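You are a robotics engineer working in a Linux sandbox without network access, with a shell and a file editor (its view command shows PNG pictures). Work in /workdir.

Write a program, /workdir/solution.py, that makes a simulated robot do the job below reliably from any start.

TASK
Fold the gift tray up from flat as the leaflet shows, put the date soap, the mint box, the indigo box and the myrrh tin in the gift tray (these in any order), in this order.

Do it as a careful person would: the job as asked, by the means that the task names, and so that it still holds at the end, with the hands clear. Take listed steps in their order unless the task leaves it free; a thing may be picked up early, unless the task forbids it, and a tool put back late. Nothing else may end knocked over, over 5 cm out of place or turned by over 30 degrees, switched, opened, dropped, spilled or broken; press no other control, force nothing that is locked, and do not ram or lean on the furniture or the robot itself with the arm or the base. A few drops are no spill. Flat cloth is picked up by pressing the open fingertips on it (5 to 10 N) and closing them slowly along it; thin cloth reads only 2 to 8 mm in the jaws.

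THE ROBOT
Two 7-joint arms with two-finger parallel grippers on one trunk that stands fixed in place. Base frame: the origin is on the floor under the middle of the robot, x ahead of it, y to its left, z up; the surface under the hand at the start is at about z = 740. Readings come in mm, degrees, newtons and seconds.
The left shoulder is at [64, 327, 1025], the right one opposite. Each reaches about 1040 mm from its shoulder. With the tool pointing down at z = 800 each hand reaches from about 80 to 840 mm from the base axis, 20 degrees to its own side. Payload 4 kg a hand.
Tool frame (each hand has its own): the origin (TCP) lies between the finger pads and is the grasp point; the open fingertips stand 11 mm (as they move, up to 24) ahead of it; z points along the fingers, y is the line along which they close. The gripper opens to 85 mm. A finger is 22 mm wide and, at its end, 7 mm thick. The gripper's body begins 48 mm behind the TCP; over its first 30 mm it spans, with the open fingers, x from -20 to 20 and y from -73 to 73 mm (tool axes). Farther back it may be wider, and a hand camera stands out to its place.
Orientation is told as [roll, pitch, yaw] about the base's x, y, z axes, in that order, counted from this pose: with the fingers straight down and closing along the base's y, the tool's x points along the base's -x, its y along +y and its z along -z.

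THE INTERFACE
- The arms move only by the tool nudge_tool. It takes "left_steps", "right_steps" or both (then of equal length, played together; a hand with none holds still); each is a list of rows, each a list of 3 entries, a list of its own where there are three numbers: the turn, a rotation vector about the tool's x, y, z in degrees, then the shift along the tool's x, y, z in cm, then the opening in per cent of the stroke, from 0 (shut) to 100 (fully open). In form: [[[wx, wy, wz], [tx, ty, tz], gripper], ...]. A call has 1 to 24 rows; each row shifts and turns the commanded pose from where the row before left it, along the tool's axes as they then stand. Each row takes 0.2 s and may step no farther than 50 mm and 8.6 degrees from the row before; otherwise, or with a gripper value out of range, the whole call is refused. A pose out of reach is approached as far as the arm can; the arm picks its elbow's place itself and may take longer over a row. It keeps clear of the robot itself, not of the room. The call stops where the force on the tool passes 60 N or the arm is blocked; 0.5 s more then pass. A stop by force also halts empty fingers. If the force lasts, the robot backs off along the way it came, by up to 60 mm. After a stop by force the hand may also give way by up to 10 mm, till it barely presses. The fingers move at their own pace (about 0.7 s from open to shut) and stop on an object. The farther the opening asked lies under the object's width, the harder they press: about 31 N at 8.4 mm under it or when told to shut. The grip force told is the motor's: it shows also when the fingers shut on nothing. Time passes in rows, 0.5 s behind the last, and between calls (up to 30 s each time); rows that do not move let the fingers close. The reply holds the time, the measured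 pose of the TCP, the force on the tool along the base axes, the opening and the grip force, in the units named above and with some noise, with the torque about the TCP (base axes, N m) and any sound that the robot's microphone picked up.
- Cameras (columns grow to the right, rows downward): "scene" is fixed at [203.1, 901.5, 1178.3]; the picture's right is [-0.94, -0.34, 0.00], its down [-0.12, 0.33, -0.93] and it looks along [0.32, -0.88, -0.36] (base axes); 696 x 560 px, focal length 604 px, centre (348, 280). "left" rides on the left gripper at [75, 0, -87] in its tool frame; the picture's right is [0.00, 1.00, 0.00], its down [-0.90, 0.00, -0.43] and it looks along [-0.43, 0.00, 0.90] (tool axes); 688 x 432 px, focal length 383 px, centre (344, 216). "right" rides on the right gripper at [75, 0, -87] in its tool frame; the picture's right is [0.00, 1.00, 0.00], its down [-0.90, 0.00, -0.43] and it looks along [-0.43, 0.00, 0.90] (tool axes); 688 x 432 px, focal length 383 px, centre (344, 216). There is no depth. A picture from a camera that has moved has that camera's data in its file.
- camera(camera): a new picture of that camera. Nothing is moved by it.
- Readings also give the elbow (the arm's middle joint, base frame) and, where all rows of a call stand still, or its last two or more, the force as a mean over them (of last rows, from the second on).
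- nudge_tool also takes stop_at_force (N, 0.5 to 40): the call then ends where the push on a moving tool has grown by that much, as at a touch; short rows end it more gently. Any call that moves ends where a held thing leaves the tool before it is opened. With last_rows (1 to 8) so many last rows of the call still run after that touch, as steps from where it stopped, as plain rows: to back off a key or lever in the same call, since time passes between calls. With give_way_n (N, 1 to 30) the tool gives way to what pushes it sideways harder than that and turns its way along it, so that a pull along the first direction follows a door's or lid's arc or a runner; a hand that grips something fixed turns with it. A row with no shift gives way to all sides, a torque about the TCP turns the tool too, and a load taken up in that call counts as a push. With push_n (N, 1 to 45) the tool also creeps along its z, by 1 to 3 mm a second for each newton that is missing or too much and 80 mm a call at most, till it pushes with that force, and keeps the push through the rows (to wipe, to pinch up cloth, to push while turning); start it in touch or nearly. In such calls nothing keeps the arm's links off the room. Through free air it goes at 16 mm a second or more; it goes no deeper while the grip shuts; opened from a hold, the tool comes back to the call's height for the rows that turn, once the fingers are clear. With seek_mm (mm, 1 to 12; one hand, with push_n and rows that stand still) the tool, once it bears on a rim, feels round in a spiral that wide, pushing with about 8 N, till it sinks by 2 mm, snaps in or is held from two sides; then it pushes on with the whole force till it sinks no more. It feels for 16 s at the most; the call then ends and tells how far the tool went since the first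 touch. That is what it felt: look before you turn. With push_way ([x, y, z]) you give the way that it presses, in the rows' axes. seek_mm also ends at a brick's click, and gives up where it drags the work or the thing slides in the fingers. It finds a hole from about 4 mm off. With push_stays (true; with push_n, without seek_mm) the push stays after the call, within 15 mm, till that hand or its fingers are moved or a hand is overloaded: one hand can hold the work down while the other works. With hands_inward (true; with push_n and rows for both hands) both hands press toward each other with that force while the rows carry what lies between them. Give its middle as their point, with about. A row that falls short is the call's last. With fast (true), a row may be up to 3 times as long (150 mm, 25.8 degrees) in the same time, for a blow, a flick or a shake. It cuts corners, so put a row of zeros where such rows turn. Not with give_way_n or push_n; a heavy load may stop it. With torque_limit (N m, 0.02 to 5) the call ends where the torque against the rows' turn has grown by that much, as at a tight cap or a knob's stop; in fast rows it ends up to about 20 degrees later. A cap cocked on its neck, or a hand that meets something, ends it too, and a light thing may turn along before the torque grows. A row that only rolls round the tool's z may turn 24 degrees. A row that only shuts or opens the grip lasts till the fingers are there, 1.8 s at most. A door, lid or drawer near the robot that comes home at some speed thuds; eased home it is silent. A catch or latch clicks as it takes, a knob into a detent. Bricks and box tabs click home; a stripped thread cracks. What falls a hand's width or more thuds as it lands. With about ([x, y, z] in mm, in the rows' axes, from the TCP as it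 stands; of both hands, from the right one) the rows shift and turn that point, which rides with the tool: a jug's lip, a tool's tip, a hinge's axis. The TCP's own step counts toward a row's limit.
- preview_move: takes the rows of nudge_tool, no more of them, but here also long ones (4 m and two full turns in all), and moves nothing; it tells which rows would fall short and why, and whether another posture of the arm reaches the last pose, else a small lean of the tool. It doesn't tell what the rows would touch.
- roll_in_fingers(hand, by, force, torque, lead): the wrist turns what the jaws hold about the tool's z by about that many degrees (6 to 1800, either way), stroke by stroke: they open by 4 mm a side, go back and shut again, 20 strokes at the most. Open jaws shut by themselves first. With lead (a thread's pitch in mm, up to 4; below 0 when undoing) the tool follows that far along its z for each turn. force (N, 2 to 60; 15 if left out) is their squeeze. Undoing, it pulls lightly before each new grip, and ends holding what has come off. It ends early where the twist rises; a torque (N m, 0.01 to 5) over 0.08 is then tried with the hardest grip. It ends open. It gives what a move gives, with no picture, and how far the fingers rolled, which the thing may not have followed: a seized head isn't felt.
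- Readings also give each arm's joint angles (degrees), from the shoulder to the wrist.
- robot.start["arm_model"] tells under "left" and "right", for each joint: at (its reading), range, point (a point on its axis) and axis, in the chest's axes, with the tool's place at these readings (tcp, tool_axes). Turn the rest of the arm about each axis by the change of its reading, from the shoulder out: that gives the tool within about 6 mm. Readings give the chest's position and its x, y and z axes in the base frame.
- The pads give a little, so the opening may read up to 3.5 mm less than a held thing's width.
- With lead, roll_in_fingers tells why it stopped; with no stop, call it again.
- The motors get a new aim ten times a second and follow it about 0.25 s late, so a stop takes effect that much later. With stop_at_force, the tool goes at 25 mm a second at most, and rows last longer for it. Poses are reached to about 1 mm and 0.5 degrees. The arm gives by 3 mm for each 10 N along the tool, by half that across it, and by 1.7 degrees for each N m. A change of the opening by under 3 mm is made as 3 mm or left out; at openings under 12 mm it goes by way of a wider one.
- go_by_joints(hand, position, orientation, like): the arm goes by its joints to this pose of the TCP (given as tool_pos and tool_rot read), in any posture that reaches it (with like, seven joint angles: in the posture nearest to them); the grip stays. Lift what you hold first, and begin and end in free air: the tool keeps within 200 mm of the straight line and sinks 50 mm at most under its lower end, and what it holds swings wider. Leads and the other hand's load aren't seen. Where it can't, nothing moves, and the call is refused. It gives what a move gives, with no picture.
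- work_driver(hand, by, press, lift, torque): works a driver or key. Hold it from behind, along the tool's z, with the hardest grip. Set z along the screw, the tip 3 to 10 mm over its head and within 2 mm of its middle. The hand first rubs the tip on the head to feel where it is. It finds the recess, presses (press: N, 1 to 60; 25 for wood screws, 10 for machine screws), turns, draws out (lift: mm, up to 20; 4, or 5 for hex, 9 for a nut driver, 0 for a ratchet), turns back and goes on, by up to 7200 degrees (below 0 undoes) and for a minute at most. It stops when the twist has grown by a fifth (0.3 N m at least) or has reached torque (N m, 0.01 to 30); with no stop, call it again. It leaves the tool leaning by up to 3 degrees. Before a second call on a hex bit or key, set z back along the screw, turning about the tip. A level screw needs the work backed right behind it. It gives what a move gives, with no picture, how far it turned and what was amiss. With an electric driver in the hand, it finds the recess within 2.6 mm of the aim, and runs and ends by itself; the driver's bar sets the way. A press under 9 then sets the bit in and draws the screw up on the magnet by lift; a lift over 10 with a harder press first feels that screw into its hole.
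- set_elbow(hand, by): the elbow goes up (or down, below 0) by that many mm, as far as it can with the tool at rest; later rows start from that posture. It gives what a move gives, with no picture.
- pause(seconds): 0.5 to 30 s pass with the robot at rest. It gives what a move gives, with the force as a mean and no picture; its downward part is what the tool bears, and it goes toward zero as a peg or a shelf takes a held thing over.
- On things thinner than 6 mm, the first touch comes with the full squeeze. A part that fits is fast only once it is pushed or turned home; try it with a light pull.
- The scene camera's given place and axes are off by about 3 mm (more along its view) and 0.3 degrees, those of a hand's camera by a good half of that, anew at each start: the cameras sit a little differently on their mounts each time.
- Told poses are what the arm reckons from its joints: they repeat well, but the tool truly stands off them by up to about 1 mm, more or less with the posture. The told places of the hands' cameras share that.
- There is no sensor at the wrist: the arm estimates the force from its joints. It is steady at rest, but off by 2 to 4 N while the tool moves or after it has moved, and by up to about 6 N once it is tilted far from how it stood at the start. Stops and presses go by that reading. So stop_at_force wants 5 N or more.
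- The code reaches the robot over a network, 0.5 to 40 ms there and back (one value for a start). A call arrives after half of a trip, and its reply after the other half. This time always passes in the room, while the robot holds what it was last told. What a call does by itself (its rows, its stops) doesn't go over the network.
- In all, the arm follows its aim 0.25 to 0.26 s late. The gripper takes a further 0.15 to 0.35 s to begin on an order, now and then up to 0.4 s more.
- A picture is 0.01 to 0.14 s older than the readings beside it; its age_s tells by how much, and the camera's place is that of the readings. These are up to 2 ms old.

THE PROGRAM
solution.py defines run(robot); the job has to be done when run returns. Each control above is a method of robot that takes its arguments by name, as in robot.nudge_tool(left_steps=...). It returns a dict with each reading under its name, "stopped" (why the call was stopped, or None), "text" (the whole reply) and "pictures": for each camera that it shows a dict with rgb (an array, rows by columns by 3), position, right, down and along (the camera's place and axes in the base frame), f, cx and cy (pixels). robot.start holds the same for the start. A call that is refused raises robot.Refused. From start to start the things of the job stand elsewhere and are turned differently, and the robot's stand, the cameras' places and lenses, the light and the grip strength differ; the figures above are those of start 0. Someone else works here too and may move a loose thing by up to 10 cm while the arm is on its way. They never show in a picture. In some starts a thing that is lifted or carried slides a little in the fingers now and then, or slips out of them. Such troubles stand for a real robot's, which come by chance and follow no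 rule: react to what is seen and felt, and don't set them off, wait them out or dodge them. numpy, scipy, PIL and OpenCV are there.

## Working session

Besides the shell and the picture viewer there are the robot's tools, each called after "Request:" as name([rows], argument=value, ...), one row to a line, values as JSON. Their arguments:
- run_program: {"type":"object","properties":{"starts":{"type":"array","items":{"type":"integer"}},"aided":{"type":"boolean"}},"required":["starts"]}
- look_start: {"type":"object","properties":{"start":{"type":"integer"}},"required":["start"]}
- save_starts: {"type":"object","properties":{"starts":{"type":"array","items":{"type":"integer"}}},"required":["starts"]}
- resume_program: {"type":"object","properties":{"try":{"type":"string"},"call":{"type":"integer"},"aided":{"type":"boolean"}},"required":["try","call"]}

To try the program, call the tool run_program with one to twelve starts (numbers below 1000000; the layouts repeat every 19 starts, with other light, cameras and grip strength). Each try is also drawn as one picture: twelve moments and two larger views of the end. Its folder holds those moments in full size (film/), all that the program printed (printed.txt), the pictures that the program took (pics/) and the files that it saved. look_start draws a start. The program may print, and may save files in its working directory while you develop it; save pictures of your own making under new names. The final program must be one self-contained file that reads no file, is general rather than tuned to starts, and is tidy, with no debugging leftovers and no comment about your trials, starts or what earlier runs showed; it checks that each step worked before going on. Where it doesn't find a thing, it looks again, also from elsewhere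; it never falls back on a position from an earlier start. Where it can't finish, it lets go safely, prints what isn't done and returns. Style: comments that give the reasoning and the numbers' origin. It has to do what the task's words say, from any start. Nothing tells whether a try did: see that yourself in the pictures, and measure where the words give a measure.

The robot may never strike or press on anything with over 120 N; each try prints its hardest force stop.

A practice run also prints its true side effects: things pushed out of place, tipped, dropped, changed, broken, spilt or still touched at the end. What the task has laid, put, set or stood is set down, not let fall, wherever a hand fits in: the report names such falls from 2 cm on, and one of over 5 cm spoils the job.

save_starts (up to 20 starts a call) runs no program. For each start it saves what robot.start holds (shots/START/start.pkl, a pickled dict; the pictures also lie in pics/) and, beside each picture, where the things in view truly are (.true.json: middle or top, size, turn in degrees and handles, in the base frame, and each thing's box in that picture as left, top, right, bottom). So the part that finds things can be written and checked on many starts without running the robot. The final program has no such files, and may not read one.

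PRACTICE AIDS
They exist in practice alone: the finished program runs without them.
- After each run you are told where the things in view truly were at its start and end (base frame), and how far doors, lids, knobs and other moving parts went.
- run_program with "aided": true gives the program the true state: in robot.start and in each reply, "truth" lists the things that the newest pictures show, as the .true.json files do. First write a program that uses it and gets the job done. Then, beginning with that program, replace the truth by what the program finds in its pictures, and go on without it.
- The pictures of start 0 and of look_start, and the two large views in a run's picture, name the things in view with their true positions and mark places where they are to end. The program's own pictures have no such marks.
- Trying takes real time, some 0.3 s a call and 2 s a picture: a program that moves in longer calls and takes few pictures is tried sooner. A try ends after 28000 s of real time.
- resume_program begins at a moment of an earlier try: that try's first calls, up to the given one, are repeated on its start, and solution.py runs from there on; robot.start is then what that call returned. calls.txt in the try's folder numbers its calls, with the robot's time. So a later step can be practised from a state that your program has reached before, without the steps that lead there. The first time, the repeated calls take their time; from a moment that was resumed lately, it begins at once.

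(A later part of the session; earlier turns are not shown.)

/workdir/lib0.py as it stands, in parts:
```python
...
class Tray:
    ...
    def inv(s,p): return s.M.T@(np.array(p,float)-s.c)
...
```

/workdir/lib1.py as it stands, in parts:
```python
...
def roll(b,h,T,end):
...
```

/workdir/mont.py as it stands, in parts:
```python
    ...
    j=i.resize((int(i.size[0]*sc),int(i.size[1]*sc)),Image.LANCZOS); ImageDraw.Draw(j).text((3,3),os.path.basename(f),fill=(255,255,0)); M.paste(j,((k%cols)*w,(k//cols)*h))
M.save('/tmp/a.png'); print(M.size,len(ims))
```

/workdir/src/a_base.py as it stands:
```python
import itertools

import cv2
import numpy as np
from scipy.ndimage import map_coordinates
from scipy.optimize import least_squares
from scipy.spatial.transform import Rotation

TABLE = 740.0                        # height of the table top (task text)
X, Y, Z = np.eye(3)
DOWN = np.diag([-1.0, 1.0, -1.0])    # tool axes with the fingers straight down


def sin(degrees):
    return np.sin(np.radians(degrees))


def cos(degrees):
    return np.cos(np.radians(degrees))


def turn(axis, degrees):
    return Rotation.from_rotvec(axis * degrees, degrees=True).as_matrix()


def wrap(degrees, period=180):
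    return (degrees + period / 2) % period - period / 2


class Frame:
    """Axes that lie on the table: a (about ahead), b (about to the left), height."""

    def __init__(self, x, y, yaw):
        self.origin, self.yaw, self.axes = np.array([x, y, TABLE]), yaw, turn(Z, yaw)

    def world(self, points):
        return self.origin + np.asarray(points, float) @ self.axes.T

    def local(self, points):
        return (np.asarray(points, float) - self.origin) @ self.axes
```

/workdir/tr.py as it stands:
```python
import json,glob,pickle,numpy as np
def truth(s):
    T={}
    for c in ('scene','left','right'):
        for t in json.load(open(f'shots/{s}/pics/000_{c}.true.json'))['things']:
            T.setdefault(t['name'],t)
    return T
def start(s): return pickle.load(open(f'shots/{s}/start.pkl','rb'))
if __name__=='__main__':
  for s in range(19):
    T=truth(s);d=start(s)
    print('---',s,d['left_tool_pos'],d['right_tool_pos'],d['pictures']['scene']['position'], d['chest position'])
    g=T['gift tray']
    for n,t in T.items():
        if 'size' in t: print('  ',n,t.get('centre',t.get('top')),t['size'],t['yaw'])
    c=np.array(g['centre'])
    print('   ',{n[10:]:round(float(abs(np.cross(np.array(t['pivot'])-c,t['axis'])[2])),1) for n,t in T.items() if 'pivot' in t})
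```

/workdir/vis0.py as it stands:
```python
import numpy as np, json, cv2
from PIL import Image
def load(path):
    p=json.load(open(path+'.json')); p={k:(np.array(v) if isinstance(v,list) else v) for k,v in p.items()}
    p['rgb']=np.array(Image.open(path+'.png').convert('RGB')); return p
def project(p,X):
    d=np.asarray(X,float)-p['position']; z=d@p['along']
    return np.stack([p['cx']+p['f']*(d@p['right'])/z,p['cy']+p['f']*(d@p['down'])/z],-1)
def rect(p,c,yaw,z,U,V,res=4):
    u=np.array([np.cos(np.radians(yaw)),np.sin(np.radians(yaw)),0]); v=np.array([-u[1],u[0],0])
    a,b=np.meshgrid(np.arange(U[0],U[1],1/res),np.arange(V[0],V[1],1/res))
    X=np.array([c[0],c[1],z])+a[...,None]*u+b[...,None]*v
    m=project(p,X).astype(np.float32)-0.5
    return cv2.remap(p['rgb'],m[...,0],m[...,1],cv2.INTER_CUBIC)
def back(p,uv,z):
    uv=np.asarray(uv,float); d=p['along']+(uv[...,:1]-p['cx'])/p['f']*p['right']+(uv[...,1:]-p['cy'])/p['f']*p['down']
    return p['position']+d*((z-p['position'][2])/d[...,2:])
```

```bash
cd /workdir && cat > /tmp/st.py <<'E'
import sys; sys.path.insert(0,'/workdir')
from tr import truth
import numpy as np
for s in range(19):
    T=truth(s); g=T['gift tray']; o=f"{s:2d} tray {g['centre'][0]:.0f},{g['centre'][1]:.0f},{g['yaw']%180-90:.0f} "
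    for n in ('date soap','mint box','indigo box','myrrh tin'):
        if n in T:
            c=T[n]['centre']; o+=f"| {n[:4]} {c[0]:.0f},{c[1]:.0f} d={np.hypot(c[0]-60,abs(c[1])-330):.0f} "
    o+=str([(n,t.get('centre')) for n,t in T.items() if not n.startswith(('gift','date','mint','indi','myrr'))])
    print(o)
E
python /tmp/st.py; grep -l preview runs/*/calls.txt | head -3
```

```text
 0 tray 586,111,8 | date 629,391 d=572 | mint 400,361 d=341 | indi 532,-167 d=499 | myrr 519,-281 d=462 []
 1 tray 373,31,12 | date 495,301 d=436 | mint 299,323 d=239 | indi 648,-259 d=592 | myrr 354,-259 d=302 []
 2 tray 436,-44,12 | date 612,182 d=571 | mint 420,326 d=360 | indi 607,-305 d=548 | myrr 362,-323 d=302 []
 3 tray 436,-101,-71 | date 313,128 d=324 | mint 386,263 d=333 | indi 533,-268 d=477 | myrr 542,-422 d=491 []
 4 tray 563,-37,9 | date 416,307 d=357 | mint 627,281 d=569 | indi 722,-357 d=663 | myrr 749,-255 d=693 []
 5 tray 439,-63,-10 | date 385,323 d=325 | mint 479,262 d=424 | indi 631,-201 d=585 | myrr 529,-480 d=492 []
 6 tray 562,-154,-10 | date 679,201 d=632 | mint 645,119 d=622 | indi 383,-508 d=369 | myrr 643,-554 d=625 []
 7 tray 585,-18,-28 | date 482,251 d=429 | mint 658,224 d=607 | indi 684,-411 d=629 | myrr 784,-265 d=727 []
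 8 tray 519,-63,-26 | date 401,200 d=365 | mint 515,238 d=464 | indi 598,-353 d=538 | myrr 747,-254 d=691 []
 9 tray 572,94,5 | date 578,492 d=543 | mint 380,494 d=360 | indi 730,-66 d=720 | myrr 557,-197 d=514 []
10 tray 428,-67,5 | date 495,238 d=445 | mint 334,251 d=285 | indi 630,-288 d=572 | myrr 413,-368 d=355 []
11 tray 407,-12,36 | date 484,187 d=447 | mint 287,224 d=251 | indi 508,-349 d=448 | myrr 296,-398 d=246 [('leaflet', [686.0, 67.0, 873.0])]
12 tray 427,-37,4 | date 363,244 d=315 | mint 527,226 d=478 | indi 521,-366 d=462 | myrr 672,-286 d=614 []
13 tray 478,60,44 | date 461,331 d=401 | mint 630,154 d=597 | indi 640,-190 d=597 | myrr 610,-304 d=551 []
14 tray 389,-177,-30 | date 389,197 d=355 | mint 482,103 d=479 | indi 378,-464 d=345 | myrr 464,-384 d=408 [('leaflet', [676.0, -187.0, 873.0])]
15 tray 559,-31,-2 | date 620,257 d=565 | mint 424,388 d=369 | indi 515,-325 d=455 | myrr 651,-351 d=591 []
16 tray 404,-79,10 | date 609,241 d=556 | mint 521,173 d=487 | indi 605,-453 d=559 | myrr 401,-538 d=399 []
17 tray 382,42,2 | date 279,362 d=221 | mint 549,277 d=492 | indi 458,-225 d=412 | myrr 621,-304 d=562 []
18 tray 598,83,-5 | date 439,107 d=440 | mint 626,362 d=567 | indi 548,-230 d=498 | myrr 664,-205 d=617 []
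```

```bash
cd /workdir && for r in 030 031 032; do echo "== $r"; sed -n '/^def run/,$p' runs/${r}_start0/solution.py; tail -n 22 runs/${r}_start0/printed.txt | cut -c1-150; done; tail -3 runs/032_start0/calls.txt; ls -la --time-style=full-iso runs/029_start0/ | head -8
```

```text
== 030
def run(robot):
    b=Bot(robot); T=see(b); ang(b,'start')
    b.free('right',T.pose((0,-230,130),R0,34))
    hold(b,'left',T,0,45); T=see(b); prebend(b,'right',T,-1); T=see(b)
    roll(b,'right',T,-1); b.lift('left',150); ang(b,'end','scene')
[150] pinched 2.1 | bw=84 fw=86 lbe=84 lfe=86 rbe=89 rfe=89 row=88 | 449 94 -85.0 | F [-5  3 25] [ 0 -1  0]
[152] P 75 15 2.1 | bw=84 fw=86 lbe=84 lfe=86 rbe=88 rfe=88 row=75 | 449 94 -85.0 | F [-5  3 24] [0 1 2]
[154] P 60 30 2.1 | bw=84 fw=86 lbe=84 lfe=86 rbe=85 rfe=88 row=60 | 450 93 -85.0 | F [-5  3 24] [-2  1  1]
[156] P 45 45 2.1 | bw=84 fw=86 lbe=84 lfe=86 rbe=82 rfe=88 riw=4 row=45 | 450 93 -85.0 | F [-6  4 25] [-2  2  0]
[158] P 30 62 2.1 | bw=84 fw=86 lbe=84 lfe=86 rbe=81 rfe=88 riw=4 row=31 | 450 93 -85.0 | F [-5  3 24] [-2  1  4]
[160] P 18 80 2.1 | bw=84 fw=86 lbe=84 lfe=86 rbe=81 rfe=88 riw=5 row=19 | 450 93 -85.0 | F [-5  3 24] [-3  1  5]
[162] P 12 88 2.1 | bw=84 fw=86 lbe=84 lfe=86 rbe=81 rfe=88 riw=5 row=13 | 450 93 -85.0 | F [-5  3 24] [-1  2  4]
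[166] open | bw=84 fw=86 lbe=84 lfe=86 rbe=81 rfe=88 row=25 | 450 93 -85.0 | F [-5  3 24] [ 0 -1 -1]
[169] prebent | bw=84 fw=86 lbe=84 lfe=86 rbe=81 rwt=47 | 451 93 -85.0 | F [-5  3 24] [-2  0  1]
[174] B55 | bw=83 fw=86 lbe=84 lfe=86 rbe=84 rfe=88 row=57 rwt=58 | 451 93 -85.0 | F [-4  2 26] [-2 -2  1]
[176] B88 | bw=84 fw=86 lbe=84 lfe=86 rbe=91 rfe=90 riw=6 row=90 rwt=74 | 451 93 -85.0 | F [-4  3 25] [-1 -2  2]
[178] C185 | bw=85 fw=86 lbe=84 lfe=86 rbe=92 rfe=90 riw=9 row=90 rwt=88 | 451 93 -85.0 | F [-4  3 26] [ 1 -1  3]
[180] C200 | bw=86 fw=86 lbe=84 lfe=86 rbe=89 rfe=90 riw=11 row=88 rwt=100 | 451 93 -85.0 | F [-4  3 26] [-1 -1  2]
[182] C215 | bw=86 fw=86 lbe=84 lfe=86 rbe=90 rfe=90 riw=23 row=89 rwt=101 | 451 93 -85.0 | F [-4  2 26] [0 0 5]
[184] C230 | bw=86 fw=86 lbe=84 lfe=86 rbe=90 rfe=90 riw=39 row=89 rwt=100 | 451 93 -85.0 | F [-4  3 26] [-1  1  3]
[186] C245 | bw=86 fw=86 lbe=84 lfe=86 rbe=90 rfe=90 riw=55 row=89 rwt=100 | 451 93 -85.0 | F [-4  2 26] [0 2 2]
[187] w 14 17.1 9.0 | bw=86 fw=86 lbe=84 lfe=86 rbe=90 rfe=90 riw=64 row=89 rwt=99 | 451 93 -85.0 | F [-4  2 26] [-1  5  6]
[188] w 9 14.7 19.9 | bw=86 fw=86 lbe=84 lfe=86 rbe=90 rfe=90 riw=78 row=89 rwt=89 | 451 93 -85.0 | F [-4  2 26] [-3  8  6]
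[190] shut 14.7 | bw=86 fw=86 lbe=84 lfe=86 rbe=90 rfe=90 riw=78 row=89 rwt=89 | 451 93 -85.0 | F [-4  2 26] [-3  8  6]
[191] open | bw=86 fw=86 lbe=84 lfe=86 rbe=90 rfe=90 riw=94 row=89 rwt=78 | 451 93 -85.0 | F [-4  2 25] [0 0 1]
[193] off | bw=86 fw=86 lbe=84 lfe=86 rbe=90 rfe=90 riw=94 row=89 rwt=78 | 451 93 -85.0 | F [-4  2 25] [-1  1  1]
[195] end | bw=86 fw=86 lbe=84 lfe=86 rbe=85 rfe=88 riw=51 row=50 rwt=58 | 451 93 -85.0 | F [0 0 0] [-1  0  1]
== 031
def run(robot):
    b=Bot(robot); T=see(b); ang(b,'start'); h='right'; end=-1
    C=lambda z,tilt,w: endpose(T,end,(-1.5,z),tilt,w,-w)
    for w in (18,14,11,8):
        b.move(h,[C(16,0,w)]); ang(b,f"w {w} {b.last[h+'_opening']} {b.last[h+'_grip_force']}"); print(b.last['text'][-200:] if w==8 else '')
    b.grip(h,0); ang(b,f"shut {b.last[h+'_opening']}",h); print({k:v for k,v in b.last.items() if not k.startswith(('left','right','truth','pictures','text'))})
    b.grip(h,25); ang(b,'open'); b.lift(h,120); ang(b,'off',h); b.lift('left',150); b.wait(5); ang(b,'end','scene')
[192] start | bw=86 fw=86 lbe=84 lfe=86 rbe=90 rfe=90 riw=94 row=89 rwt=78 | 451 93 -85.0 | F [-4  2 25] [0 0 1]
[193] w 18 18.0 0.1 | bw=86 fw=86 lbe=84 lfe=86 rbe=90 rfe=90 riw=94 row=89 rwt=78 | 451 93 -85.0 | F [-4  2 26] [0 0 2]

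[194] w 14 14.7 2.2 | bw=86 fw=86 lbe=84 lfe=86 rbe=90 rfe=90 riw=94 row=89 rwt=78 | 451 93 -85.0 | F [-4  2 26] [ 0  4 -1]

[195] w 11 11.7 3.5 | bw=86 fw=86 lbe=84 lfe=86 rbe=90 rfe=90 riw=99 row=89 rwt=75 | 451 93 -85.0 | F [-4  2 25] [0 5 0]

[196] w 8 8.4 2.9 | bw=86 fw=86 lbe=84 lfe=86 rbe=90 rfe=90 riw=106 row=90 rwt=73 | 451 92 -85.0 | F [-4  2 25] [0 5 0]
bow: [350.9, -211.0, 1304.0]
right joints allow a turn about the tool's z of: [360.0, -80.0]
chest position: [-0.4, -0.0, 1024.8]
chest axes: [[1.0, 0.0, 0.0005], [0.0, 1.0, 0.0], [-0.0005, 0.0, 1.0]]
[198] shut 6.3 | bw=86 fw=86 lbe=84 lfe=86 rfe=90 riw=106 row=90 rwt=75 | 451 92 -85.0 | F [-3  2 25] [0 4 2]
{'stopped': None, 'time_s': 342.1, 'chest position': [-0.4, -0.0, 1024.8], 'chest axes': [[1.0, 0.0, 0.0005], [0.0, 1.0, 0.0], [-0.0005, 0.0, 1.0]]}
[199] open | bw=86 fw=86 lbe=84 lfe=86 rfe=90 riw=99 row=90 rwt=80 | 451 92 -85.0 | F [-3  2 25] [ 1 -1  2]
[201] off | bw=86 fw=86 lbe=84 lfe=86 rfe=90 riw=99 row=90 rwt=80 | 451 92 -85.0 | F [-3  2 24] [ 1 -2  0]
[204] end | bw=86 fw=86 lbe=84 lfe=86 rbe=90 rfe=90 riw=99 row=90 rwt=80 | 451 92 -85.0 | F [ 0  1 -1] [ 0 -1  1]
== 032
def run(robot):
    b=Bot(robot); T=see(b); ang(b,'start'); h='right'; end=-1
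    f=lambda z: endpose(T,end,(2.5,z),0,0,0)
    b.free(h,f(75)); b.free(h,f(62)); b.move(h,[f(50)],step=3,stop_at_force=6); ang(b,'touch',h); print(T.inv(b.last[h+'_tool_pos'])-[0,0,24.2])
    for F in (10,20,30,40):
        b.move(h,[b.aim[h]]*5,push_n=F); ang(b,f'push {F}'); print({k:v for k,v in b.last.items() if not k.startswith(('left','right','truth','pictures','text','chest'))})
    print(b.last['text'])
    b.lift(h,120); ang(b,'off',h); b.wait(5); ang(b,'end','scene')
left_contact_force: [0.2, 0.7, -1.2]
left_mean force: [0.15, 0.78, -1.25]
left_ft_torque: [-0.22, 0.11, -0.15]
left_opening: 85.2
left_grip_force: 0.0
left_joint angles: [-3.4, 35.5, -44.6, 103.0, 30.2, 54.0, 121.0]
left_elbow: [300.0, 352.1, 1370.0]
right_tool_pos: [460.0, -9.5, 817.3]
right_tool_rot: [-0.1, -0.4, 5.1]
right_contact_force: [-8.5, -8.3, 39.7]
right_mean force: [-8.24, -8.02, 38.21]
right_ft_torque: [-0.01, 0.44, -0.06]
right_opening: 0.0
right_grip_force: 20.9
right_joint angles: [22.3, 45.4, -27.7, 90.0, 25.7, 50.8, 125.7]
right_elbow: [338.0, -223.0, 1322.2]
right joints allow a turn about the tool's z of: [360.0, -80.0]
chest position: [-0.9, -0.2, 1024.9]
chest axes: [[1.0, 0.0, 0.0008], [0.0, 1.0, 0.0002], [-0.0008, -0.0002, 1.0]]
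SHORT right 20.6 [21.4, 43.5, -29.0, 89.0, 24.7, 53.8, 126.6]
[215] off | bw=87 fw=87 lbe=84 lfe=86 rbe=90 rfe=90 riw=85 row=90 rwt=94 | 451 93 -85.0 | F [ 0  1 -1] [0 0 0]
[217] end | bw=87 fw=87 lbe=84 lfe=86 rbe=90 rfe=90 riw=85 row=90 rwt=94 | 451 93 -85.0 | F [ 0  0 -1] [0 0 0]
215 362.4 s camera
216 367.9 s pause
217 367.9 s camera
total 1352
drwxr-xr-x  4 agent agent    4096 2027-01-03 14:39:10.337847096 +0000 .
drwxr-xr-x 39 agent agent    4096 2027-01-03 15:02:36.509898490 +0000 ..
-rw-r--r--  1 agent agent    3917 1970-01-01 00:00:00.000000000 +0000 calls.txt
drwxr-xr-x  2 agent agent    4096 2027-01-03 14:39:10.321847095 +0000 film
-rw-r--r--  1 agent agent 1345073 1970-01-01 00:00:00.000000000 +0000 film.png
drwxr-xr-x  2 agent agent    4096 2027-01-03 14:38:47.954602447 +0000 pics
-rw-r--r--  1 agent agent    2616 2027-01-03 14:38:47.965846278 +0000 printed.txt
```

```bash
cd /workdir && cat > src/b_vision.py <<'E'


# ---------------------------------------------------------------- shapes
# A thing's state is a dict: x, y and yaw, and for the tray the angle of every crease
# (0 = flat, 90 = folded). `side` is -1 for the long wall nearer the robot and +1 for the
# farther one; `end` is -1 for the right end and +1 for the left one.

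SIGNS = (-1, 1)
FLAT = {key: 0.0 for i in SIGNS for key in
        [('wall', i), ('outer', i), ('top', i), ('inner', i), ('ear', i, -1), ('ear', i, 1)]}

# The blank, in mm: half the floor, and the panels' lengths from crease to crease or edge.
HALF_A, HALF_B = 66.0, 105.7
WALL, OUTER, TOP, INNER = 52.0, 52.3, 4.7, 50.0
EAR_HINGE = 103.4
EAR = ((50.7, 0), (48, 37), (34.7, 61.6), (6, 61.6), (1.7, 57), (1.7, 0))   # (height, length)

# The things to pack: length, width and height in mm.
SOAP, MINT, INDIGO, TIN = 'date soap', 'mint box', 'indigo box', 'myrrh tin'
SIZES = {SOAP: (55, 50, 34), MINT: (52, 42, 44), INDIGO: (50, 40, 30), TIN: (50, 50, 32)}


def frame_of(state):
    return Frame(state['x'], state['y'], state['yaw'])


def tray_panels(state):
    """The corners of the card's panels, in the middle of its 2 mm of thickness."""
    panels = [[(a * HALF_A, b * HALF_B, 1) for a, b in ((-1, -1), (1, -1), (1, 1), (-1, 1))]]
    for side in SIGNS:
        foot, angle = np.array([side * HALF_A, 0, 1]), state['wall', side]
        up = side * cos(angle) * X + sin(angle) * Z
        inward = -side * sin(angle) * X + cos(angle) * Z
        panels.append([foot + h * up + e * EAR_HINGE * Y for h, e in ((0, -1), (WALL, -1), (WALL, 1), (0, 1))])
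        for end in SIGNS:
            angle = state['ear', side, end]
            along = end * cos(angle) * Y + sin(angle) * inward
            panels.append([foot + end * EAR_HINGE * Y + h * up + r * along for h, r in EAR])
    for end in SIGNS:
        hinge, slope = np.array([0, end * HALF_B, 1]), 0
        for part, length, near, far in (('outer', OUTER, 67, 67), ('top', TOP, 64, 64), ('inner', INNER, 64, 61)):
            slope += state[part, end]
            edge = hinge + length * (end * cos(slope) * Y + sin(slope) * Z)
            panels.append([hinge - near * X, edge - far * X, edge + far * X, hinge + near * X])
            hinge = edge
    frame = frame_of(state)
    return [frame.world(corners) for corners in panels]


def tray_faces(state, view):
    """The red faces that a camera sees: 1 mm from each panel's middle, on the camera's side."""
    faces = []
    for p in tray_panels(state):
        normal = np.cross(p[1] - p[0], p[-1] - p[0])
        normal /= np.linalg.norm(normal)
        faces.append(p + normal * np.clip(normal @ (view.eye - p[0]) / 10, -1, 1))
    return faces


def item_faces(name, state):
    """A box or (the tin) a prism of 12 sides. Of the soap only the top stands out from the table."""
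    length, width, height = SIZES[name]
    if name == TIN:
        plan = [(0.51 * width * cos(t), 0.51 * width * sin(t)) for t in range(0, 360, 30)]
    else:
        plan = [(a * length / 2, b * width / 2) for a, b in ((-1, -1), (1, -1), (1, 1), (-1, 1))]
    top, foot = (frame_of(state).world([(a, b, state['z'] + h) for a, b in plan]) for h in (height, 0))
    sides = [np.array([top[i - 1], top[i], foot[i], foot[i - 1]]) for i in range(len(plan))]
    return [top] if name == SOAP else [top] + sides


# ---------------------------------------------------------------- seeing

class View:
    """A picture, balanced so that the grey table reads about 1 in all three colours.

    `fix` is the camera's mounting error: a shift (mm) and a turn (degrees) in its own axes."""

    def __init__(self, picture, fix=np.zeros(6)):
        self.told = np.array(picture['position'], float), np.array([picture[k] for k in ('right', 'down', 'along')])
        self.focus, self.centre = picture['f'], np.array([picture['cx'], picture['cy']]) - 0.5
        self.mount(fix)
        rgb = cv2.GaussianBlur(picture['rgb'].astype(np.float32), (0, 0), 0.8)
        pixels = rgb[::4, ::4].reshape(-1, 3)
        grey = pixels[(pixels.min(1) > 0.62 * pixels.max(1)) & (pixels.max(1) > 65)]
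        self.rgb = rgb / np.float32(np.median(grey, 0) if len(grey) > 100 else 128)
        self.bright = self.rgb.max(2)
        r, g, b = np.moveaxis(self.rgb, 2, 0)
        # Red, but not the orange of the table's stains or of the floor, which gives about 0.
        self.red = np.minimum(r - g, r - 2 * g + b)

    def mount(self, fix):
        eye, axes = self.told
        self.eye, self.axes = eye + fix[:3] @ axes, Rotation.from_rotvec(fix[3:], degrees=True).as_matrix() @ axes

    def project(self, points):
        q = (points - self.eye) @ self.axes.T
        return self.centre + self.focus * q[..., :2] / np.maximum(q[..., 2:], 1.0)

    @staticmethod
    def at(image, pixels):
        """The image's values at these pixels; NaN outside it."""
        return map_coordinates(image, [pixels[..., 1], pixels[..., 0]], order=1, cval=np.nan)

    def plan(self, image, corner, size, height, step):
        """The image as a map of the level plane at that height: rows along x, columns along y."""
        x, y = np.meshgrid(*(c + np.arange(0, s, step) for c, s in zip(corner, size)), indexing='ij')
        return self.at(image, self.project(np.dstack([x, y, np.full(x.shape, TABLE + height)])))

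    def card(self):
        """+1 where the picture is red, -1 where it is not, 0 where something black hides the view."""
        return np.clip((self.red / (self.bright + 0.05) - 0.27) * 10, -1, 1) * (self.bright > 0.4)

    def ink(self, name):
        """How much each pixel has of the item's colour; logarithms, so that shade does not count."""
        r, g, b = np.moveaxis(np.log(self.rgb + 0.1), 2, 0)
        hues = {MINT: g - np.maximum(r, b), INDIGO: b - np.maximum(r, g), TIN: np.minimum(r, g) - b - 0.3}
        if name == SOAP:    # cream: brighter than the table, and none of the others
            return np.maximum((r + g + b) / 3 - 3 * sum(np.maximum(h - 0.03, 0) for h in hues.values()), -0.4)
        return np.maximum(hues[name], 0) * np.clip(self.bright * 4 - 1, 0, 1)


def silhouette(polygons, size):
    image = np.zeros(size, np.float32)
    for corners in polygons:
        cv2.fillPoly(image, [np.round(np.clip(corners, -4e3, 4e3) * 8).astype(np.int32)], 1.0, shift=3)
    return image


def rim_points(faces, view, spacing):
    """Points of the faces' outline in the picture, as weights of their corners, and outward normals."""
    corners, pixels = np.vstack(faces), [view.project(face) for face in faces]
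    weights, normals, first = [], [], 0
    for face, uv in zip(faces, pixels):
        for i in range(len(face)):
            j = (i + 1) % len(face)
            du, dv = uv[j] - uv[i]
            normal = np.array([dv, -du]) / max(np.hypot(du, dv), 1e-6)
            count = int(np.linalg.norm(face[j] - face[i]) / spacing) * (np.hypot(du, dv) > 4)
            for t in np.arange(1, count + 1) / (count + 1):
                weights.append(np.bincount([first + i, first + j], [1 - t, t], len(corners)))
                normals.append(normal * np.sign(normal @ (uv[i] - uv.mean(0))))
        first += len(face)
    weights, normals = np.reshape(weights, (-1, len(corners))), np.reshape(normals, (-1, 2))
    cover, uv = silhouette(pixels, view.red.shape), view.project(weights @ corners)
    outer = view.at(cover, uv + 2.5 * normals) + view.at(cover, uv + 5 * normals) == 0
    lit = view.at(view.bright, uv + 4 * normals) > 0.4      # not behind a black finger
    return weights[outer & lit], normals[outer & lit]


def find_edges(view, ink, uv, normals, reach, least):
    """Along each normal, the place where the ink falls most steeply, and whether it falls by `least`."""
    steps = np.arange(-reach - 2, reach + 2.1, 0.5)
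    lines = uv[:, None] + steps[:, None] * normals[:, None]
    profile = view.at(ink, lines)
    good = (profile[:, :-8] - profile[:, 8:] > least) & (view.at(view.bright, lines[:, 8:]) > 0.4)
    slope = np.nan_to_num(profile[:, 2:-6] - profile[:, 6:-2])
    best = np.argmax(np.where(good, slope, -9), 1)
    rows, k = np.arange(len(uv)), np.clip(best, 1, slope.shape[1] - 2)
    a, b, c = (slope[rows, k + d] for d in (-1, 0, 1))
    offset = steps[4:-4][k] + 0.25 * np.clip((c - a) / np.maximum(2 * b - a - c, 1e-6), -1, 1)
    return uv + offset[:, None] * normals, good[rows, best] & (best == k)


def fit_outline(inked, shape, guess, spread, least, reaches=(12, 7, 4, 3), spacing=6):
    """Adjusts the entries of `guess` that `spread` names (with their expected errors) till the shape's
    outline lies on the edges in the (view, ink) pairs. Returns the state, the share of the outline
    that lies on an edge, and the errors that are left."""
    keys, sigma = list(spread), np.array(list(spread.values()), float)
    x = start = np.array([guess[k] for k in keys], float)
    for reach in reaches:
        matches, total = [], 0
        for view, ink in inked:
            faces = shape({**guess, **dict(zip(keys, x))}, view)
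            weights, normals = rim_points(faces, view, spacing)
            targets, found = find_edges(view, ink, view.project(weights @ np.vstack(faces)), normals, reach, least)
            matches.append((view, weights[found], normals[found], targets[found]))
            total += len(weights)

        def misses(values):
            state = {**guess, **dict(zip(keys, values))}
            return np.concatenate([((view.project(w @ np.vstack(shape(state, view))) - t) * n).sum(1)
                                   for view, w, n, t in matches])
        miss = misses(x)
        slopes = np.array([misses(x + 0.1 * e) - miss for e in np.eye(len(x))]).T * 10
        before = x
        for _ in range(5):
            left = miss + slopes @ (x - before)
            # Far misses count less; and as neighbouring points err alike, each counts as 2 px uncertain.
            trust = 1 / (1 + (4 * left / reach) ** 2) / 2 ** 2
            normal = slopes.T @ (trust[:, None] * slopes) + np.diag(sigma ** -2)
            x = x - np.linalg.solve(normal, slopes.T @ (trust * left) + (x - start) / sigma ** 2)
    share = (abs(misses(x)) < 2).sum() / max(total, 20)
    return {**guess, **dict(zip(keys, x))}, share, dict(zip(keys, np.sqrt(np.diag(np.linalg.inv(normal)))))


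def search_tray(views, state, radius, yaws, step=4):
    """The place within `radius` and the yaw where the tray's silhouette covers most red and least else."""
    middle, half = np.array([state['x'], state['y']]), 260
    maps = [np.nan_to_num(v.plan(v.card(), middle - radius - half, [2 * (radius + half)] * 2, 2, step)) for v in views]
    best = (-np.inf, state)
    for yaw in yaws:
        score = 0
        for view, evidence in zip(views, maps):
            cast = [view.eye + (f - view.eye) * (TABLE + 2 - view.eye[2]) / (f[:, 2:] - view.eye[2])
                    for f in tray_faces({**state, 'yaw': yaw}, view)]
            mask = silhouette([(c[:, :2] - middle + half)[:, ::-1] / step for c in cast], (2 * half // step,) * 2)
            fringe = cv2.dilate(mask, np.ones((7, 7))) - mask
            score = score + cv2.matchTemplate(evidence, mask - fringe, cv2.TM_CCORR)
        if score.max() > best[0]:
            x, y = middle - radius + step * np.array(np.unravel_index(score.argmax(), score.shape))
            best = (score.max(), {**state, 'x': x, 'y': y, 'yaw': yaw})
    return best[1]


def scan_crease(views, state, key, angles):
    """The crease's angle that explains the red best; the expected one wins where none is clearly better."""
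    def score(angle):
        return sum((evidence * silhouette([v.project(f) for f in tray_faces({**state, key: angle}, v)],
                                          evidence.shape)).sum() for v, evidence in cards)
    cards = [(v, v.card()) for v in views]
    best = max(angles, key=score)
    return best if score(best) > score(state[key]) + 250 else state[key]


def find_item(view, name, edge, floor=0.0):
    """The item's state in this view, and how sure that is (0 to 1); None if it is not there."""
    ink, step, corner = view.ink(name), 3, np.array([150, -750])
    least = {SOAP: 0.12, MINT: 0.04, INDIGO: 0.05, TIN: 0.12}[name]
    plan = view.plan(ink, corner, (800, 1500), floor + SIZES[name][2] - 4, step)
    # A blob of its size: richer in its ink than all but one of eight places around it.
    core = cv2.blur(np.nan_to_num(plan, nan=-1), (9, 9))
    around = cv2.blur(np.nan_to_num(plan, nan=0), (4, 4))
    ring = np.sort([np.roll(around, (round(16 * cos(t)), round(16 * sin(t))), (0, 1)) for t in range(0, 360, 45)], 0)
    places = np.dstack(np.indices(plan.shape)) * step + corner
    contrast = np.where(edge.local(np.dstack([places, plan * 0]))[..., 0] > 0, core - ring[-2], 0)
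    best = (None, 0.6)
    for _ in range(3):
        peak = np.unravel_index(contrast.argmax(), contrast.shape)
        if contrast[peak] < least:
            break
        near = np.linalg.norm(places - places[peak], axis=2)
        x, y = np.average(places.reshape(-1, 2), 0, (np.maximum(contrast - contrast[peak] * 0.7, 0) * (near < 25)).ravel())
        for yaw in (0,) if name == TIN else range(0, 180, 30):
            state, share, _ = fit_outline([(view, ink)], lambda s, v: item_faces(name, s),
                                          dict(x=x, y=y, z=floor, yaw=yaw), dict(x=8, y=8, yaw=1 if name == TIN else 20),
                                          0.3 * contrast[peak], (9, 6, 4, 3), 5)
            if share > best[1]:
                best = (state, share)
        if best[0]:
            break
        contrast[near < 60] = 0
    return best


def find_edge(views):
    """The table's front edge, as a frame at y = 0 whose a axis points into the table; None if not seen."""
    points, start = [], PLATE + 12
    for view in views:
        # The table is the only thing here with much blue in it: the floor is brown, the card red.
        blue = view.plan(view.rgb[..., 2], (start, -420), (300, 840), 0, 1)[:, ::10]
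        for y, column in zip(range(-420, 420, 10), blue.T):
            rise = np.nan_to_num(column[6:] - column[:-6])
            wide = np.convolve(column > 0.55, np.ones(14), 'valid')[6:] == 14
            hits = np.flatnonzero((rise[:len(wide)] > 0.3) & wide)
            if len(hits):
                slope = np.maximum(np.nan_to_num(np.diff(column[hits[0]:hits[0] + 11])), 1e-6) ** 2
                points.append((start + hits[0] + 0.5 + np.average(range(len(slope)), weights=slope), y))
    if len(points) < 15:
        return None
    x, y = np.transpose(points)
    slope, offset = max(((s, o) for s in np.linspace(-0.3, 0.3, 61) for o in (x - s * y)[::2]),
                        key=lambda line: (abs(x - line[0] * y - line[1]) < 3).sum())
    for _ in range(2):
        on = abs(x - slope * y - offset) < 3
        slope, offset = np.polyfit(y[on], x[on], 1)
    return Frame(offset, 0, -np.degrees(np.arctan(slope))) if on.sum() >= 15 else None
E
sed -i 's/^X, Y, Z = np.eye(3)/PLATE = 165.0                        # x where the plate that carries the arms ends, level with the table\nX, Y, Z = np.eye(3)/; /^import itertools$/,+1d; /least_squares/d' src/a_base.py
cat > /tmp/tv.py <<'E'
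import sys,time; sys.path.insert(0,'/workdir')
exec(open('src/a_base.py').read()+open('src/b_vision.py').read())
from vis0 import load
from tr import truth
import glob
np.set_printoptions(suppress=True,precision=1,linewidth=200)
for s in (11,14,0,3,13,16):
    T=truth(s); g=T['gift tray']
    fs=sorted(glob.glob(f'runs/033_start{s}/pics/*t.png'))[2:]
    V=[View(load(f[:-4])) for f in fs]
    t=time.time(); e=find_edge([V[0],V[2]]); e2=find_edge(V[-2:]); t1=time.time()
    st=search_tray(V[:4],dict(FLAT,x=480,y=0,yaw=0),320,range(-90,90,4)); t2=time.time()
    s2,sh,sg=fit_outline([(v,v.red) for v in V[:4]],tray_faces,st,dict(x=10,y=10,yaw=5),0.2)
    print(s,'edge',e.origin[0].round(1),round(e.yaw,2),e2 and (e2.origin[0].round(1),round(e2.yaw,2)),'tray',np.array([s2['x']-g['centre'][0],s2['y']-g['centre'][1],wrap(s2['yaw']-g['yaw']-90)]),round(sh,2),np.array([t1-t,t2-t1,time.time()-t2]))
    for n in SIZES:
        o=''; t=time.time()
        for v in V:
            st,q=find_item(v,n,e); uv=v.project(np.array(T[n]['centre'])); vis=0<uv[0]<688 and 0<uv[1]<432
            if st: o+=f" {np.array([st['x']-T[n]['centre'][0],st['y']-T[n]['centre'][1],0 if n==TIN else wrap(st['yaw']-T[n]['yaw'])]).round().astype(int)}{q:.2f}"
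            else: o+=f' miss{uv.astype(int)}' if vis else ' -'
        print('   ',n[:4],o,round((time.time()-t)/len(V),2))
E
python /tmp/tv.py
```

```text
11 edge 209.0 -2.0 (np.float64(207.5), np.float64(-2.03)) tray [ 1.  -0.5  0.2] 0.91 [0.1 0.4 0.2]
    date  [2 0 0]1.00 [ 2 -1  0]1.00 [ 1 -1  0]1.00 - [1 1 0]1.00 [0 0 0]1.00 - miss[583 420] 0.08
    mint  [ 2 -1  0]0.94 - - - - - - - 0.06
    indi  - - [-2  1  0]0.73 [ 1  0 -1]0.86 - - - - 0.05
    myrr  - - miss[213 125] - - - - - 0.02
14 edge 207.4 -4.08 (np.float64(206.6), np.float64(-4.03)) tray [-1.1 -0.8 -0.7] 0.9 [0.1 0.3 0.2]
    date  [ 1  0 -1]1.00 - [ 0 -4 -1]1.00 - - - - [-3 -5 -1]1.00 0.09
    mint  miss[248 264] [2 0 0]0.85 [-4 -5 -2]0.66 miss[643  64] miss[668 260] miss[669 263] - [-33   3 -42]0.62 0.08
    indi  - - [-4  1  0]0.74 - - - - - 0.05
    myrr  - - [-3  0  0]0.70 miss[240  46] miss[ 99 241] miss[102 239] - - 0.03
0 edge 347.7 2.55 (np.float64(344.3), np.float64(2.68)) tray [ 2.4  1.  -0.2] 0.91 [0.1 0.4 0.2]
    date  [ 1 -1  0]1.00 [3 0 0]1.00 - - [ 1 -4  0]1.00 [ 164 -413   57]0.73 - - 0.06
    mint  [ 3  1 -1]0.86 - - - - - - - 0.03
    indi  [0 5 3]0.70 miss[ 13 103] [-2  1  0]0.72 [2 2 0]0.79 - miss[175 162] - - 0.06
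    myrr  - - miss[305 290] [0 3 0]0.84 - miss[ 53 149] - - 0.03
3 edge 243.9 -1.11 (np.float64(241.5), np.float64(-0.73)) tray [2.6 2.  0.5] 0.92 [0.1 0.4 0.2]
    date  [2 2 0]1.00 [411  58 -45]0.61 [-1  2  0]1.00 - [ 365 -153   45]0.62 - [-1  2  0]1.00 [-1  2  0]0.97 0.07
    mint  [3 2 1]0.99 - - - - - - - 0.03
    indi  - - miss[316 299] [1 0 0]0.87 [ 6 -3  1]0.74 miss[150 263] - - 0.06
    myrr  - - miss[205 305] [ 0 -1  0]0.78 - - - - 0.03
13 edge 266.8 6.54 (np.float64(264.3), np.float64(6.98)) tray [ 2.1  1.5 -0.1] 0.89 [0.1 0.4 0.2]
    date  [2 1 0]1.00 miss[402  40] - [ 471 -483  -55]0.62 [ 2 -6 90]0.74 [ 0 -7  1]0.80 - - 0.08
    mint  [0 2 0]0.72 [ 3  2 -1]0.92 [  5   5 -90]0.86 miss[645 180] [-6  5 90]0.63 miss[453 323] - - 0.07
    indi  miss[ 48 370] [ 1 -3 -4]0.78 [-4  2 -1]0.61 [-3  2  4]0.69 miss[ 65 331] miss[ 71 331] - - 0.07
    myrr  - - [-4  3  0]0.63 [-4  3  0]0.79 - - - - 0.02
16 edge 250.0 -6.46 (np.float64(246.0), np.float64(-5.86)) tray [-1.2 -3.2  0.4] 0.59 [0.1 0.3 0.2]
    date  [-1  1  0]1.00 [3 1 0]1.00 [-4 -3  0]1.00 - - - - - 0.09
    mint  [-1  3  8]0.68 miss[274  94] [-3 -6  1]0.68 miss[683  96] [ 0 -9  1]0.70 [-3 -5  0]0.71 - - 0.07
    indi  - - miss[187 348] miss[198 159] - - - - 0.03
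    myrr  - - miss[112 205] - - - - - 0.02
```

```bash
cd /workdir && cat > /tmp/ti.py <<'E'
import sys,time; sys.path.insert(0,'/workdir')
exec(open('src/a_base.py').read()+open('src/b_vision.py').read())
from vis0 import load
from tr import truth
import glob
from PIL import Image
tiles=[]
for s,n,k in ((11,TIN,2),(14,TIN,3),(16,TIN,2),(16,INDIGO,3),(0,INDIGO,1),(16,MINT,1),(14,MINT,3),(13,SOAP,1),(13,MINT,2),(16,MINT,0)):
    T=truth(s)[n]; f=sorted(glob.glob(f'runs/033_start{s}/pics/*t.png'))[2:][k]; p=load(f[:-4]); v=View(p)
    uv=v.project(np.array(T['centre'])); ink=v.ink(n)
    cut=lambda im: cv2.resize(cv2.getRectSubPix(im,(90,90),tuple(uv)),(300,300),interpolation=cv2.INTER_CUBIC)
    a=cut(p['rgb']); b=cut(ink.astype(np.float32)); m=b.max(); b=np.repeat((np.clip(b/m,0,1)*255).astype(np.uint8)[...,None],3,2)
    cv2.putText(b,f'{m:.2f}',(2,12),0,0.5,(255,0,255))
    for F in item_faces(n,dict(x=T['centre'][0],y=T['centre'][1],z=0,yaw=T['yaw'])):
        cv2.polylines(b,[((v.project(F)-uv+45)*300/90).astype(np.int32)],True,(255,0,0),1)
    tiles.append(np.vstack([a,b]))
Image.fromarray(np.vstack([np.hstack(tiles[:5]),np.hstack(tiles[5:])])).save('/tmp/a.png')
E
python /tmp/ti.py
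```

```text
(no output)
```

View /tmp/a.png

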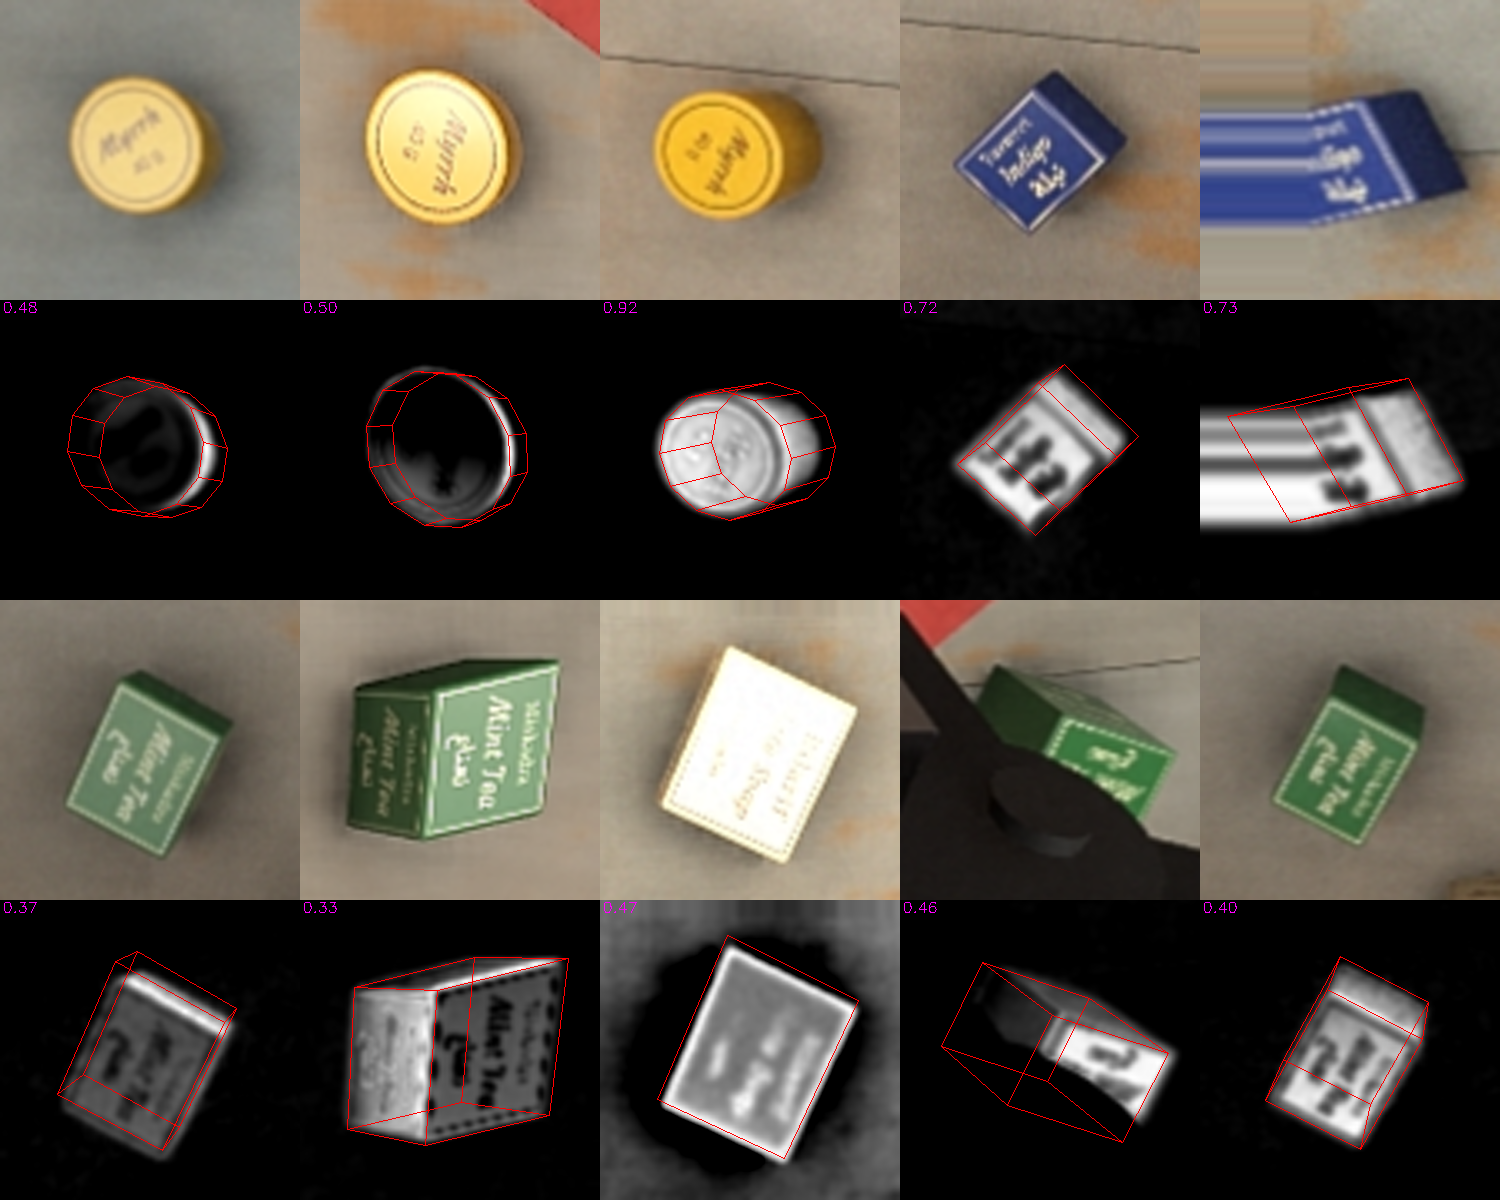

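Request:
save_starts(starts=[19,20,21,22,23,24,25,26,27,28,29,30,31,32,33,34,35,36,37,38])

```text
shots/19: start.pkl, pics/000_scene.true.json, pics/000_right.true.json, pics/000_left.true.json
shots/20: start.pkl, pics/000_scene.true.json, pics/000_right.true.json, pics/000_left.true.json
shots/21: start.pkl, pics/000_scene.true.json, pics/000_right.true.json, pics/000_left.true.json
shots/22: start.pkl, pics/000_scene.true.json, pics/000_right.true.json, pics/000_left.true.json
shots/23: start.pkl, pics/000_scene.true.json, pics/000_right.true.json, pics/000_left.true.json
shots/24: start.pkl, pics/000_scene.true.json, pics/000_right.true.json, pics/000_left.true.json
shots/25: start.pkl, pics/000_scene.true.json, pics/000_right.true.json, pics/000_left.true.json
shots/26: start.pkl, pics/000_scene.true.json, pics/000_right.true.json, pics/000_left.true.json
shots/27: start.pkl, pics/000_scene.true.json, pics/000_right.true.json, pics/000_left.true.json
shots/28: start.pkl, pics/000_scene.true.json, pics/000_right.true.json, pics/000_left.true.json
shots/29: start.pkl, pics/000_scene.true.json, pics/000_right.true.json, pics/000_left.true.json
shots/30: start.pkl, pics/000_scene.true.json, pics/000_right.true.json, pics/000_left.true.json
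shots/31: start.pkl, pics/000_scene.true.json, pics/000_right.true.json, pics/000_left.true.json
shots/32: start.pkl, pics/000_scene.true.json, pics/000_right.true.json, pics/000_left.true.json
shots/33: start.pkl, pics/000_scene.true.json, pics/000_right.true.json, pics/000_left.true.json
shots/34: start.pkl, pics/000_scene.true.json, pics/000_right.true.json, pics/000_left.true.json
shots/35: start.pkl, pics/000_scene.true.json, pics/000_right.true.json, pics/000_left.true.json
shots/36: start.pkl, pics/000_scene.true.json, pics/000_right.true.json, pics/000_left.true.json
shots/37: start.pkl, pics/000_scene.true.json, pics/000_right.true.json, pics/000_left.true.json
shots/38: start.pkl, pics/000_scene.true.json, pics/000_right.true.json, pics/000_left.true.json
```

```bash
cd /workdir && python - <<'E'
s=open('src/b_vision.py').read()
s=s.replace("""        self.rgb = rgb / np.float32(np.median(grey, 0) if len(grey) > 100 else 128)
""","""        level = np.float32(np.median(grey, 0) if len(grey) > 100 else [128] * 3)
        self.rgb = np.minimum(rgb / level, 255 / level.max())      # burnt-out white stays white
""")
a=s.index("    def ink(self, name):"); b=s.index("def silhouette")
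s=s[:a]+'''    def hues(self):
        """How green, blue and yellow each pixel is; logarithms, so that shade does not count."""
        r, g, b = np.moveaxis(np.log(self.rgb + 0.1), 2, 0)
        lit = np.clip(self.bright * 8 - 1.6, 0, 1)
        return {MINT: lit * (g - np.maximum(r, b)), INDIGO: lit * (b - np.maximum(r, g)),
                TIN: lit * (np.minimum(r, g) - b)}

    def ink(self, name):
        """An image in which the item is higher than the table. Glare may bleach the tin's lid, and the
        soap is nearly grey, but both tops are brighter than the table."""
        if name in (MINT, INDIGO):
            return np.clip(self.hues()[name], 0.015, 0.12) * 3
        light = np.log(np.maximum(self.rgb[..., :2].mean(2), 0.5))
        return light + 0.3 * np.clip(self.hues()[TIN], 0, 0.8) if name == TIN else light


'''+s[b:]
s=s.replace('''Of the soap only the top stands out from the table."""''','''Of the bright things only the top stands out."""''').replace("return [top] if name == SOAP else","return [top] if name in (SOAP, TIN) else")
a=s.index("def find_item"); b=s.index("def find_edge(views)")
s=s[:a]+'''def find_item(view, name, edge, floor=0.0):
    """The item's state in this view and how sure that is (0 to 1), or (None, 0)."""
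    ink, hues, step, corner = view.ink(name), view.hues(), 3, np.array([150, -750])
    plan = view.plan(ink, corner, (800, 1500), floor + SIZES[name][2] - 4, step)
    places = np.dstack(np.indices(plan.shape)) * step + corner
    # A blob of its size: higher in its ink than all but one of eight places 48 mm around it.
    core = cv2.blur(np.nan_to_num(plan, nan=-1), (9, 9))
    around = cv2.blur(np.nan_to_num(plan, nan=0), (4, 4))
    ring = np.sort([np.roll(around, (round(16 * cos(t)), round(16 * sin(t))), (0, 1)) for t in range(0, 360, 45)], 0)
    contrast = (core - ring[-2]) * ((places - edge.origin[:2]) @ edge.axes[:2, 0] > 0)
    best = (None, 0)
    for _ in range(5):
        peak = np.unravel_index(contrast.argmax(), contrast.shape)
        height, near = contrast[peak], np.linalg.norm(places - places[peak], axis=2)
        if height < 0.08 or best[1] > 0.85:
            break
        x, y = np.average(places[near < 25], 0, np.maximum(contrast[near < 25] - 0.7 * height, 0))
        contrast[near < 50] = 0
        guess = dict(x=x, y=y, z=floor, yaw=0)
        top = silhouette([view.project(item_faces(name, guess)[0])], ink.shape) > 0
        green, blue, yellow = (np.percentile(hues[k][top], 75) for k in (MINT, INDIGO, TIN))
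        if name != (MINT if green > 0.05 else INDIGO if blue > 0.06 else name if name in (SOAP, TIN) else None) \\
                or (name == SOAP and yellow > 0.45) or (name == TIN and yellow < 0.15):
            continue
        for yaw in (0,) if name == TIN else range(0, 180, 30):
            state, share, _ = fit_outline([(view, ink)], lambda s, v: item_faces(name, s), {**guess, 'yaw': yaw},
                                          dict(x=8, y=8, yaw=1 if name == TIN else 20), 0.3 * height, (9, 6, 4, 4), 5)
            if share > max(best[1], 0.7):
                best = (state, share)
    return best


'''+s[b:]
s=s.replace("share = (abs(misses(x)) < 2).sum() / max(total, 20)","share = (abs(misses(x)) < 2.5).sum() / max(total, 12)")
open('src/b_vision.py','w').write(s)
E
cat > /tmp/tv2.py <<'E'
import sys,time; sys.path.insert(0,'/workdir')
exec(open('src/a_base.py').read()+open('src/b_vision.py').read())
from vis0 import load
from tr import truth
import glob,os,collections
np.set_printoptions(suppress=True,precision=1,linewidth=200)
EDGE=[350,230,270,245,370,250,345,340,350,350,215,209,280,267,207,330,250,215,375]
E=collections.defaultdict(list); Q=collections.defaultdict(list)
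for s in sorted(map(int,os.listdir('shots'))):
    T=truth(s); e=Frame(EDGE[s%19]-30,0,0)
    for f in sorted(glob.glob(f'runs/033_start{s}/pics/*t.png')) or sorted(glob.glob(f'shots/{s}/pics/*t.png')):
        v=View(load(f[:-4]))
        for n in SIZES:
            if n not in T: continue
            st,q=find_item(v,n,e); uv=v.project(np.array(T[n]['centre'])); vis=35<uv[0]<653 and 30<uv[1]<240
            if st:
                d=np.array([st['x']-T[n]['centre'][0],st['y']-T[n]['centre'][1],0 if n==TIN else wrap(st['yaw']-T[n]['yaw'])])
                if abs(d).max()>9: print('BAD',f[-32:],n,d,round(q,2),uv)
                else: E[n].append(d); Q[n].append(q)
            elif vis: print('MISS',f[-32:],n,uv)
for n in E: print(n,len(E[n]),np.mean(E[n],0),np.std(E[n],0),np.percentile(Q[n],[0,10,50]).round(2).tolist())
E
python /tmp/tv2.py
```

```text
MISS uns/033_start0/pics/000_left.png mint box [399.  61.]
MISS uns/033_start3/pics/000_left.png mint box [525.1  47. ]
BAD uns/033_start3/pics/007_left.png indigo box [-309.3  408.6   39.3] 0.81 [-15.2 297.8]
BAD ns/033_start3/pics/011_right.png indigo box [-319.5  199.1   55.6] 0.9 [316.3 299.4]
BAD shots/5/pics/000_right.png date soap [ 507.7 -361.8    5. ] 0.72 [1020.6    2.3]
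BAD shots/9/pics/000_right.png date soap [ 191.3 -349.5   -8.3] 0.88 [906.1 262.1]
BAD shots/10/pics/000_right.png date soap [354.5 -91.4  14. ] 0.72 [850.1 135.6]
BAD shots/12/pics/000_left.png date soap [ 341.6 -178.7  -18. ] 0.85 [386.5 -60.9]
BAD ns/033_start13/pics/017_left.png date soap [ 1.6 -6.7 89.5] 0.71 [669.8 127.8]
MISS s/033_start14/pics/014_right.png mint box [643.8  64.8]
BAD ns/033_start16/pics/008_left.png indigo box [-364.   559.6  -48.1] 0.78 [-141.2  347.2]
BAD s/033_start16/pics/012_right.png indigo box [-391.3  380.2   42.7] 0.87 [187.3 348.2]
MISS shots/19/pics/000_left.png mint box [431.2  43. ]
BAD shots/22/pics/000_left.png date soap [ 517.8 -411.    62.8] 0.77 [ 411.  -244.5]
BAD shots/25/pics/000_left.png date soap [  52.9 -506.3  -58.3] 0.83 [487.8 334.2]
BAD shots/29/pics/000_right.png date soap [ 348.9 -101.1  -74.2] 0.87 [840.8 154.3]
MISS shots/33/pics/000_left.png mint box [447.   46.7]
date soap 44 [ 0.9 -0.2 -0.1] [1.8 1.8 0.4] [0.9, 1.0, 1.0]
indigo box 54 [ 0.2  1.  -0.2] [1.7 1.6 1.1] [0.85, 0.91, 1.0]
myrrh tin 46 [-0.8  1.3  0. ] [1.4 2.  0. ] [0.75, 1.0, 1.0]
mint box 42 [ 1.3  0.2 -0.3] [2.3 2.3 1.1] [0.8, 0.88, 0.98]
```

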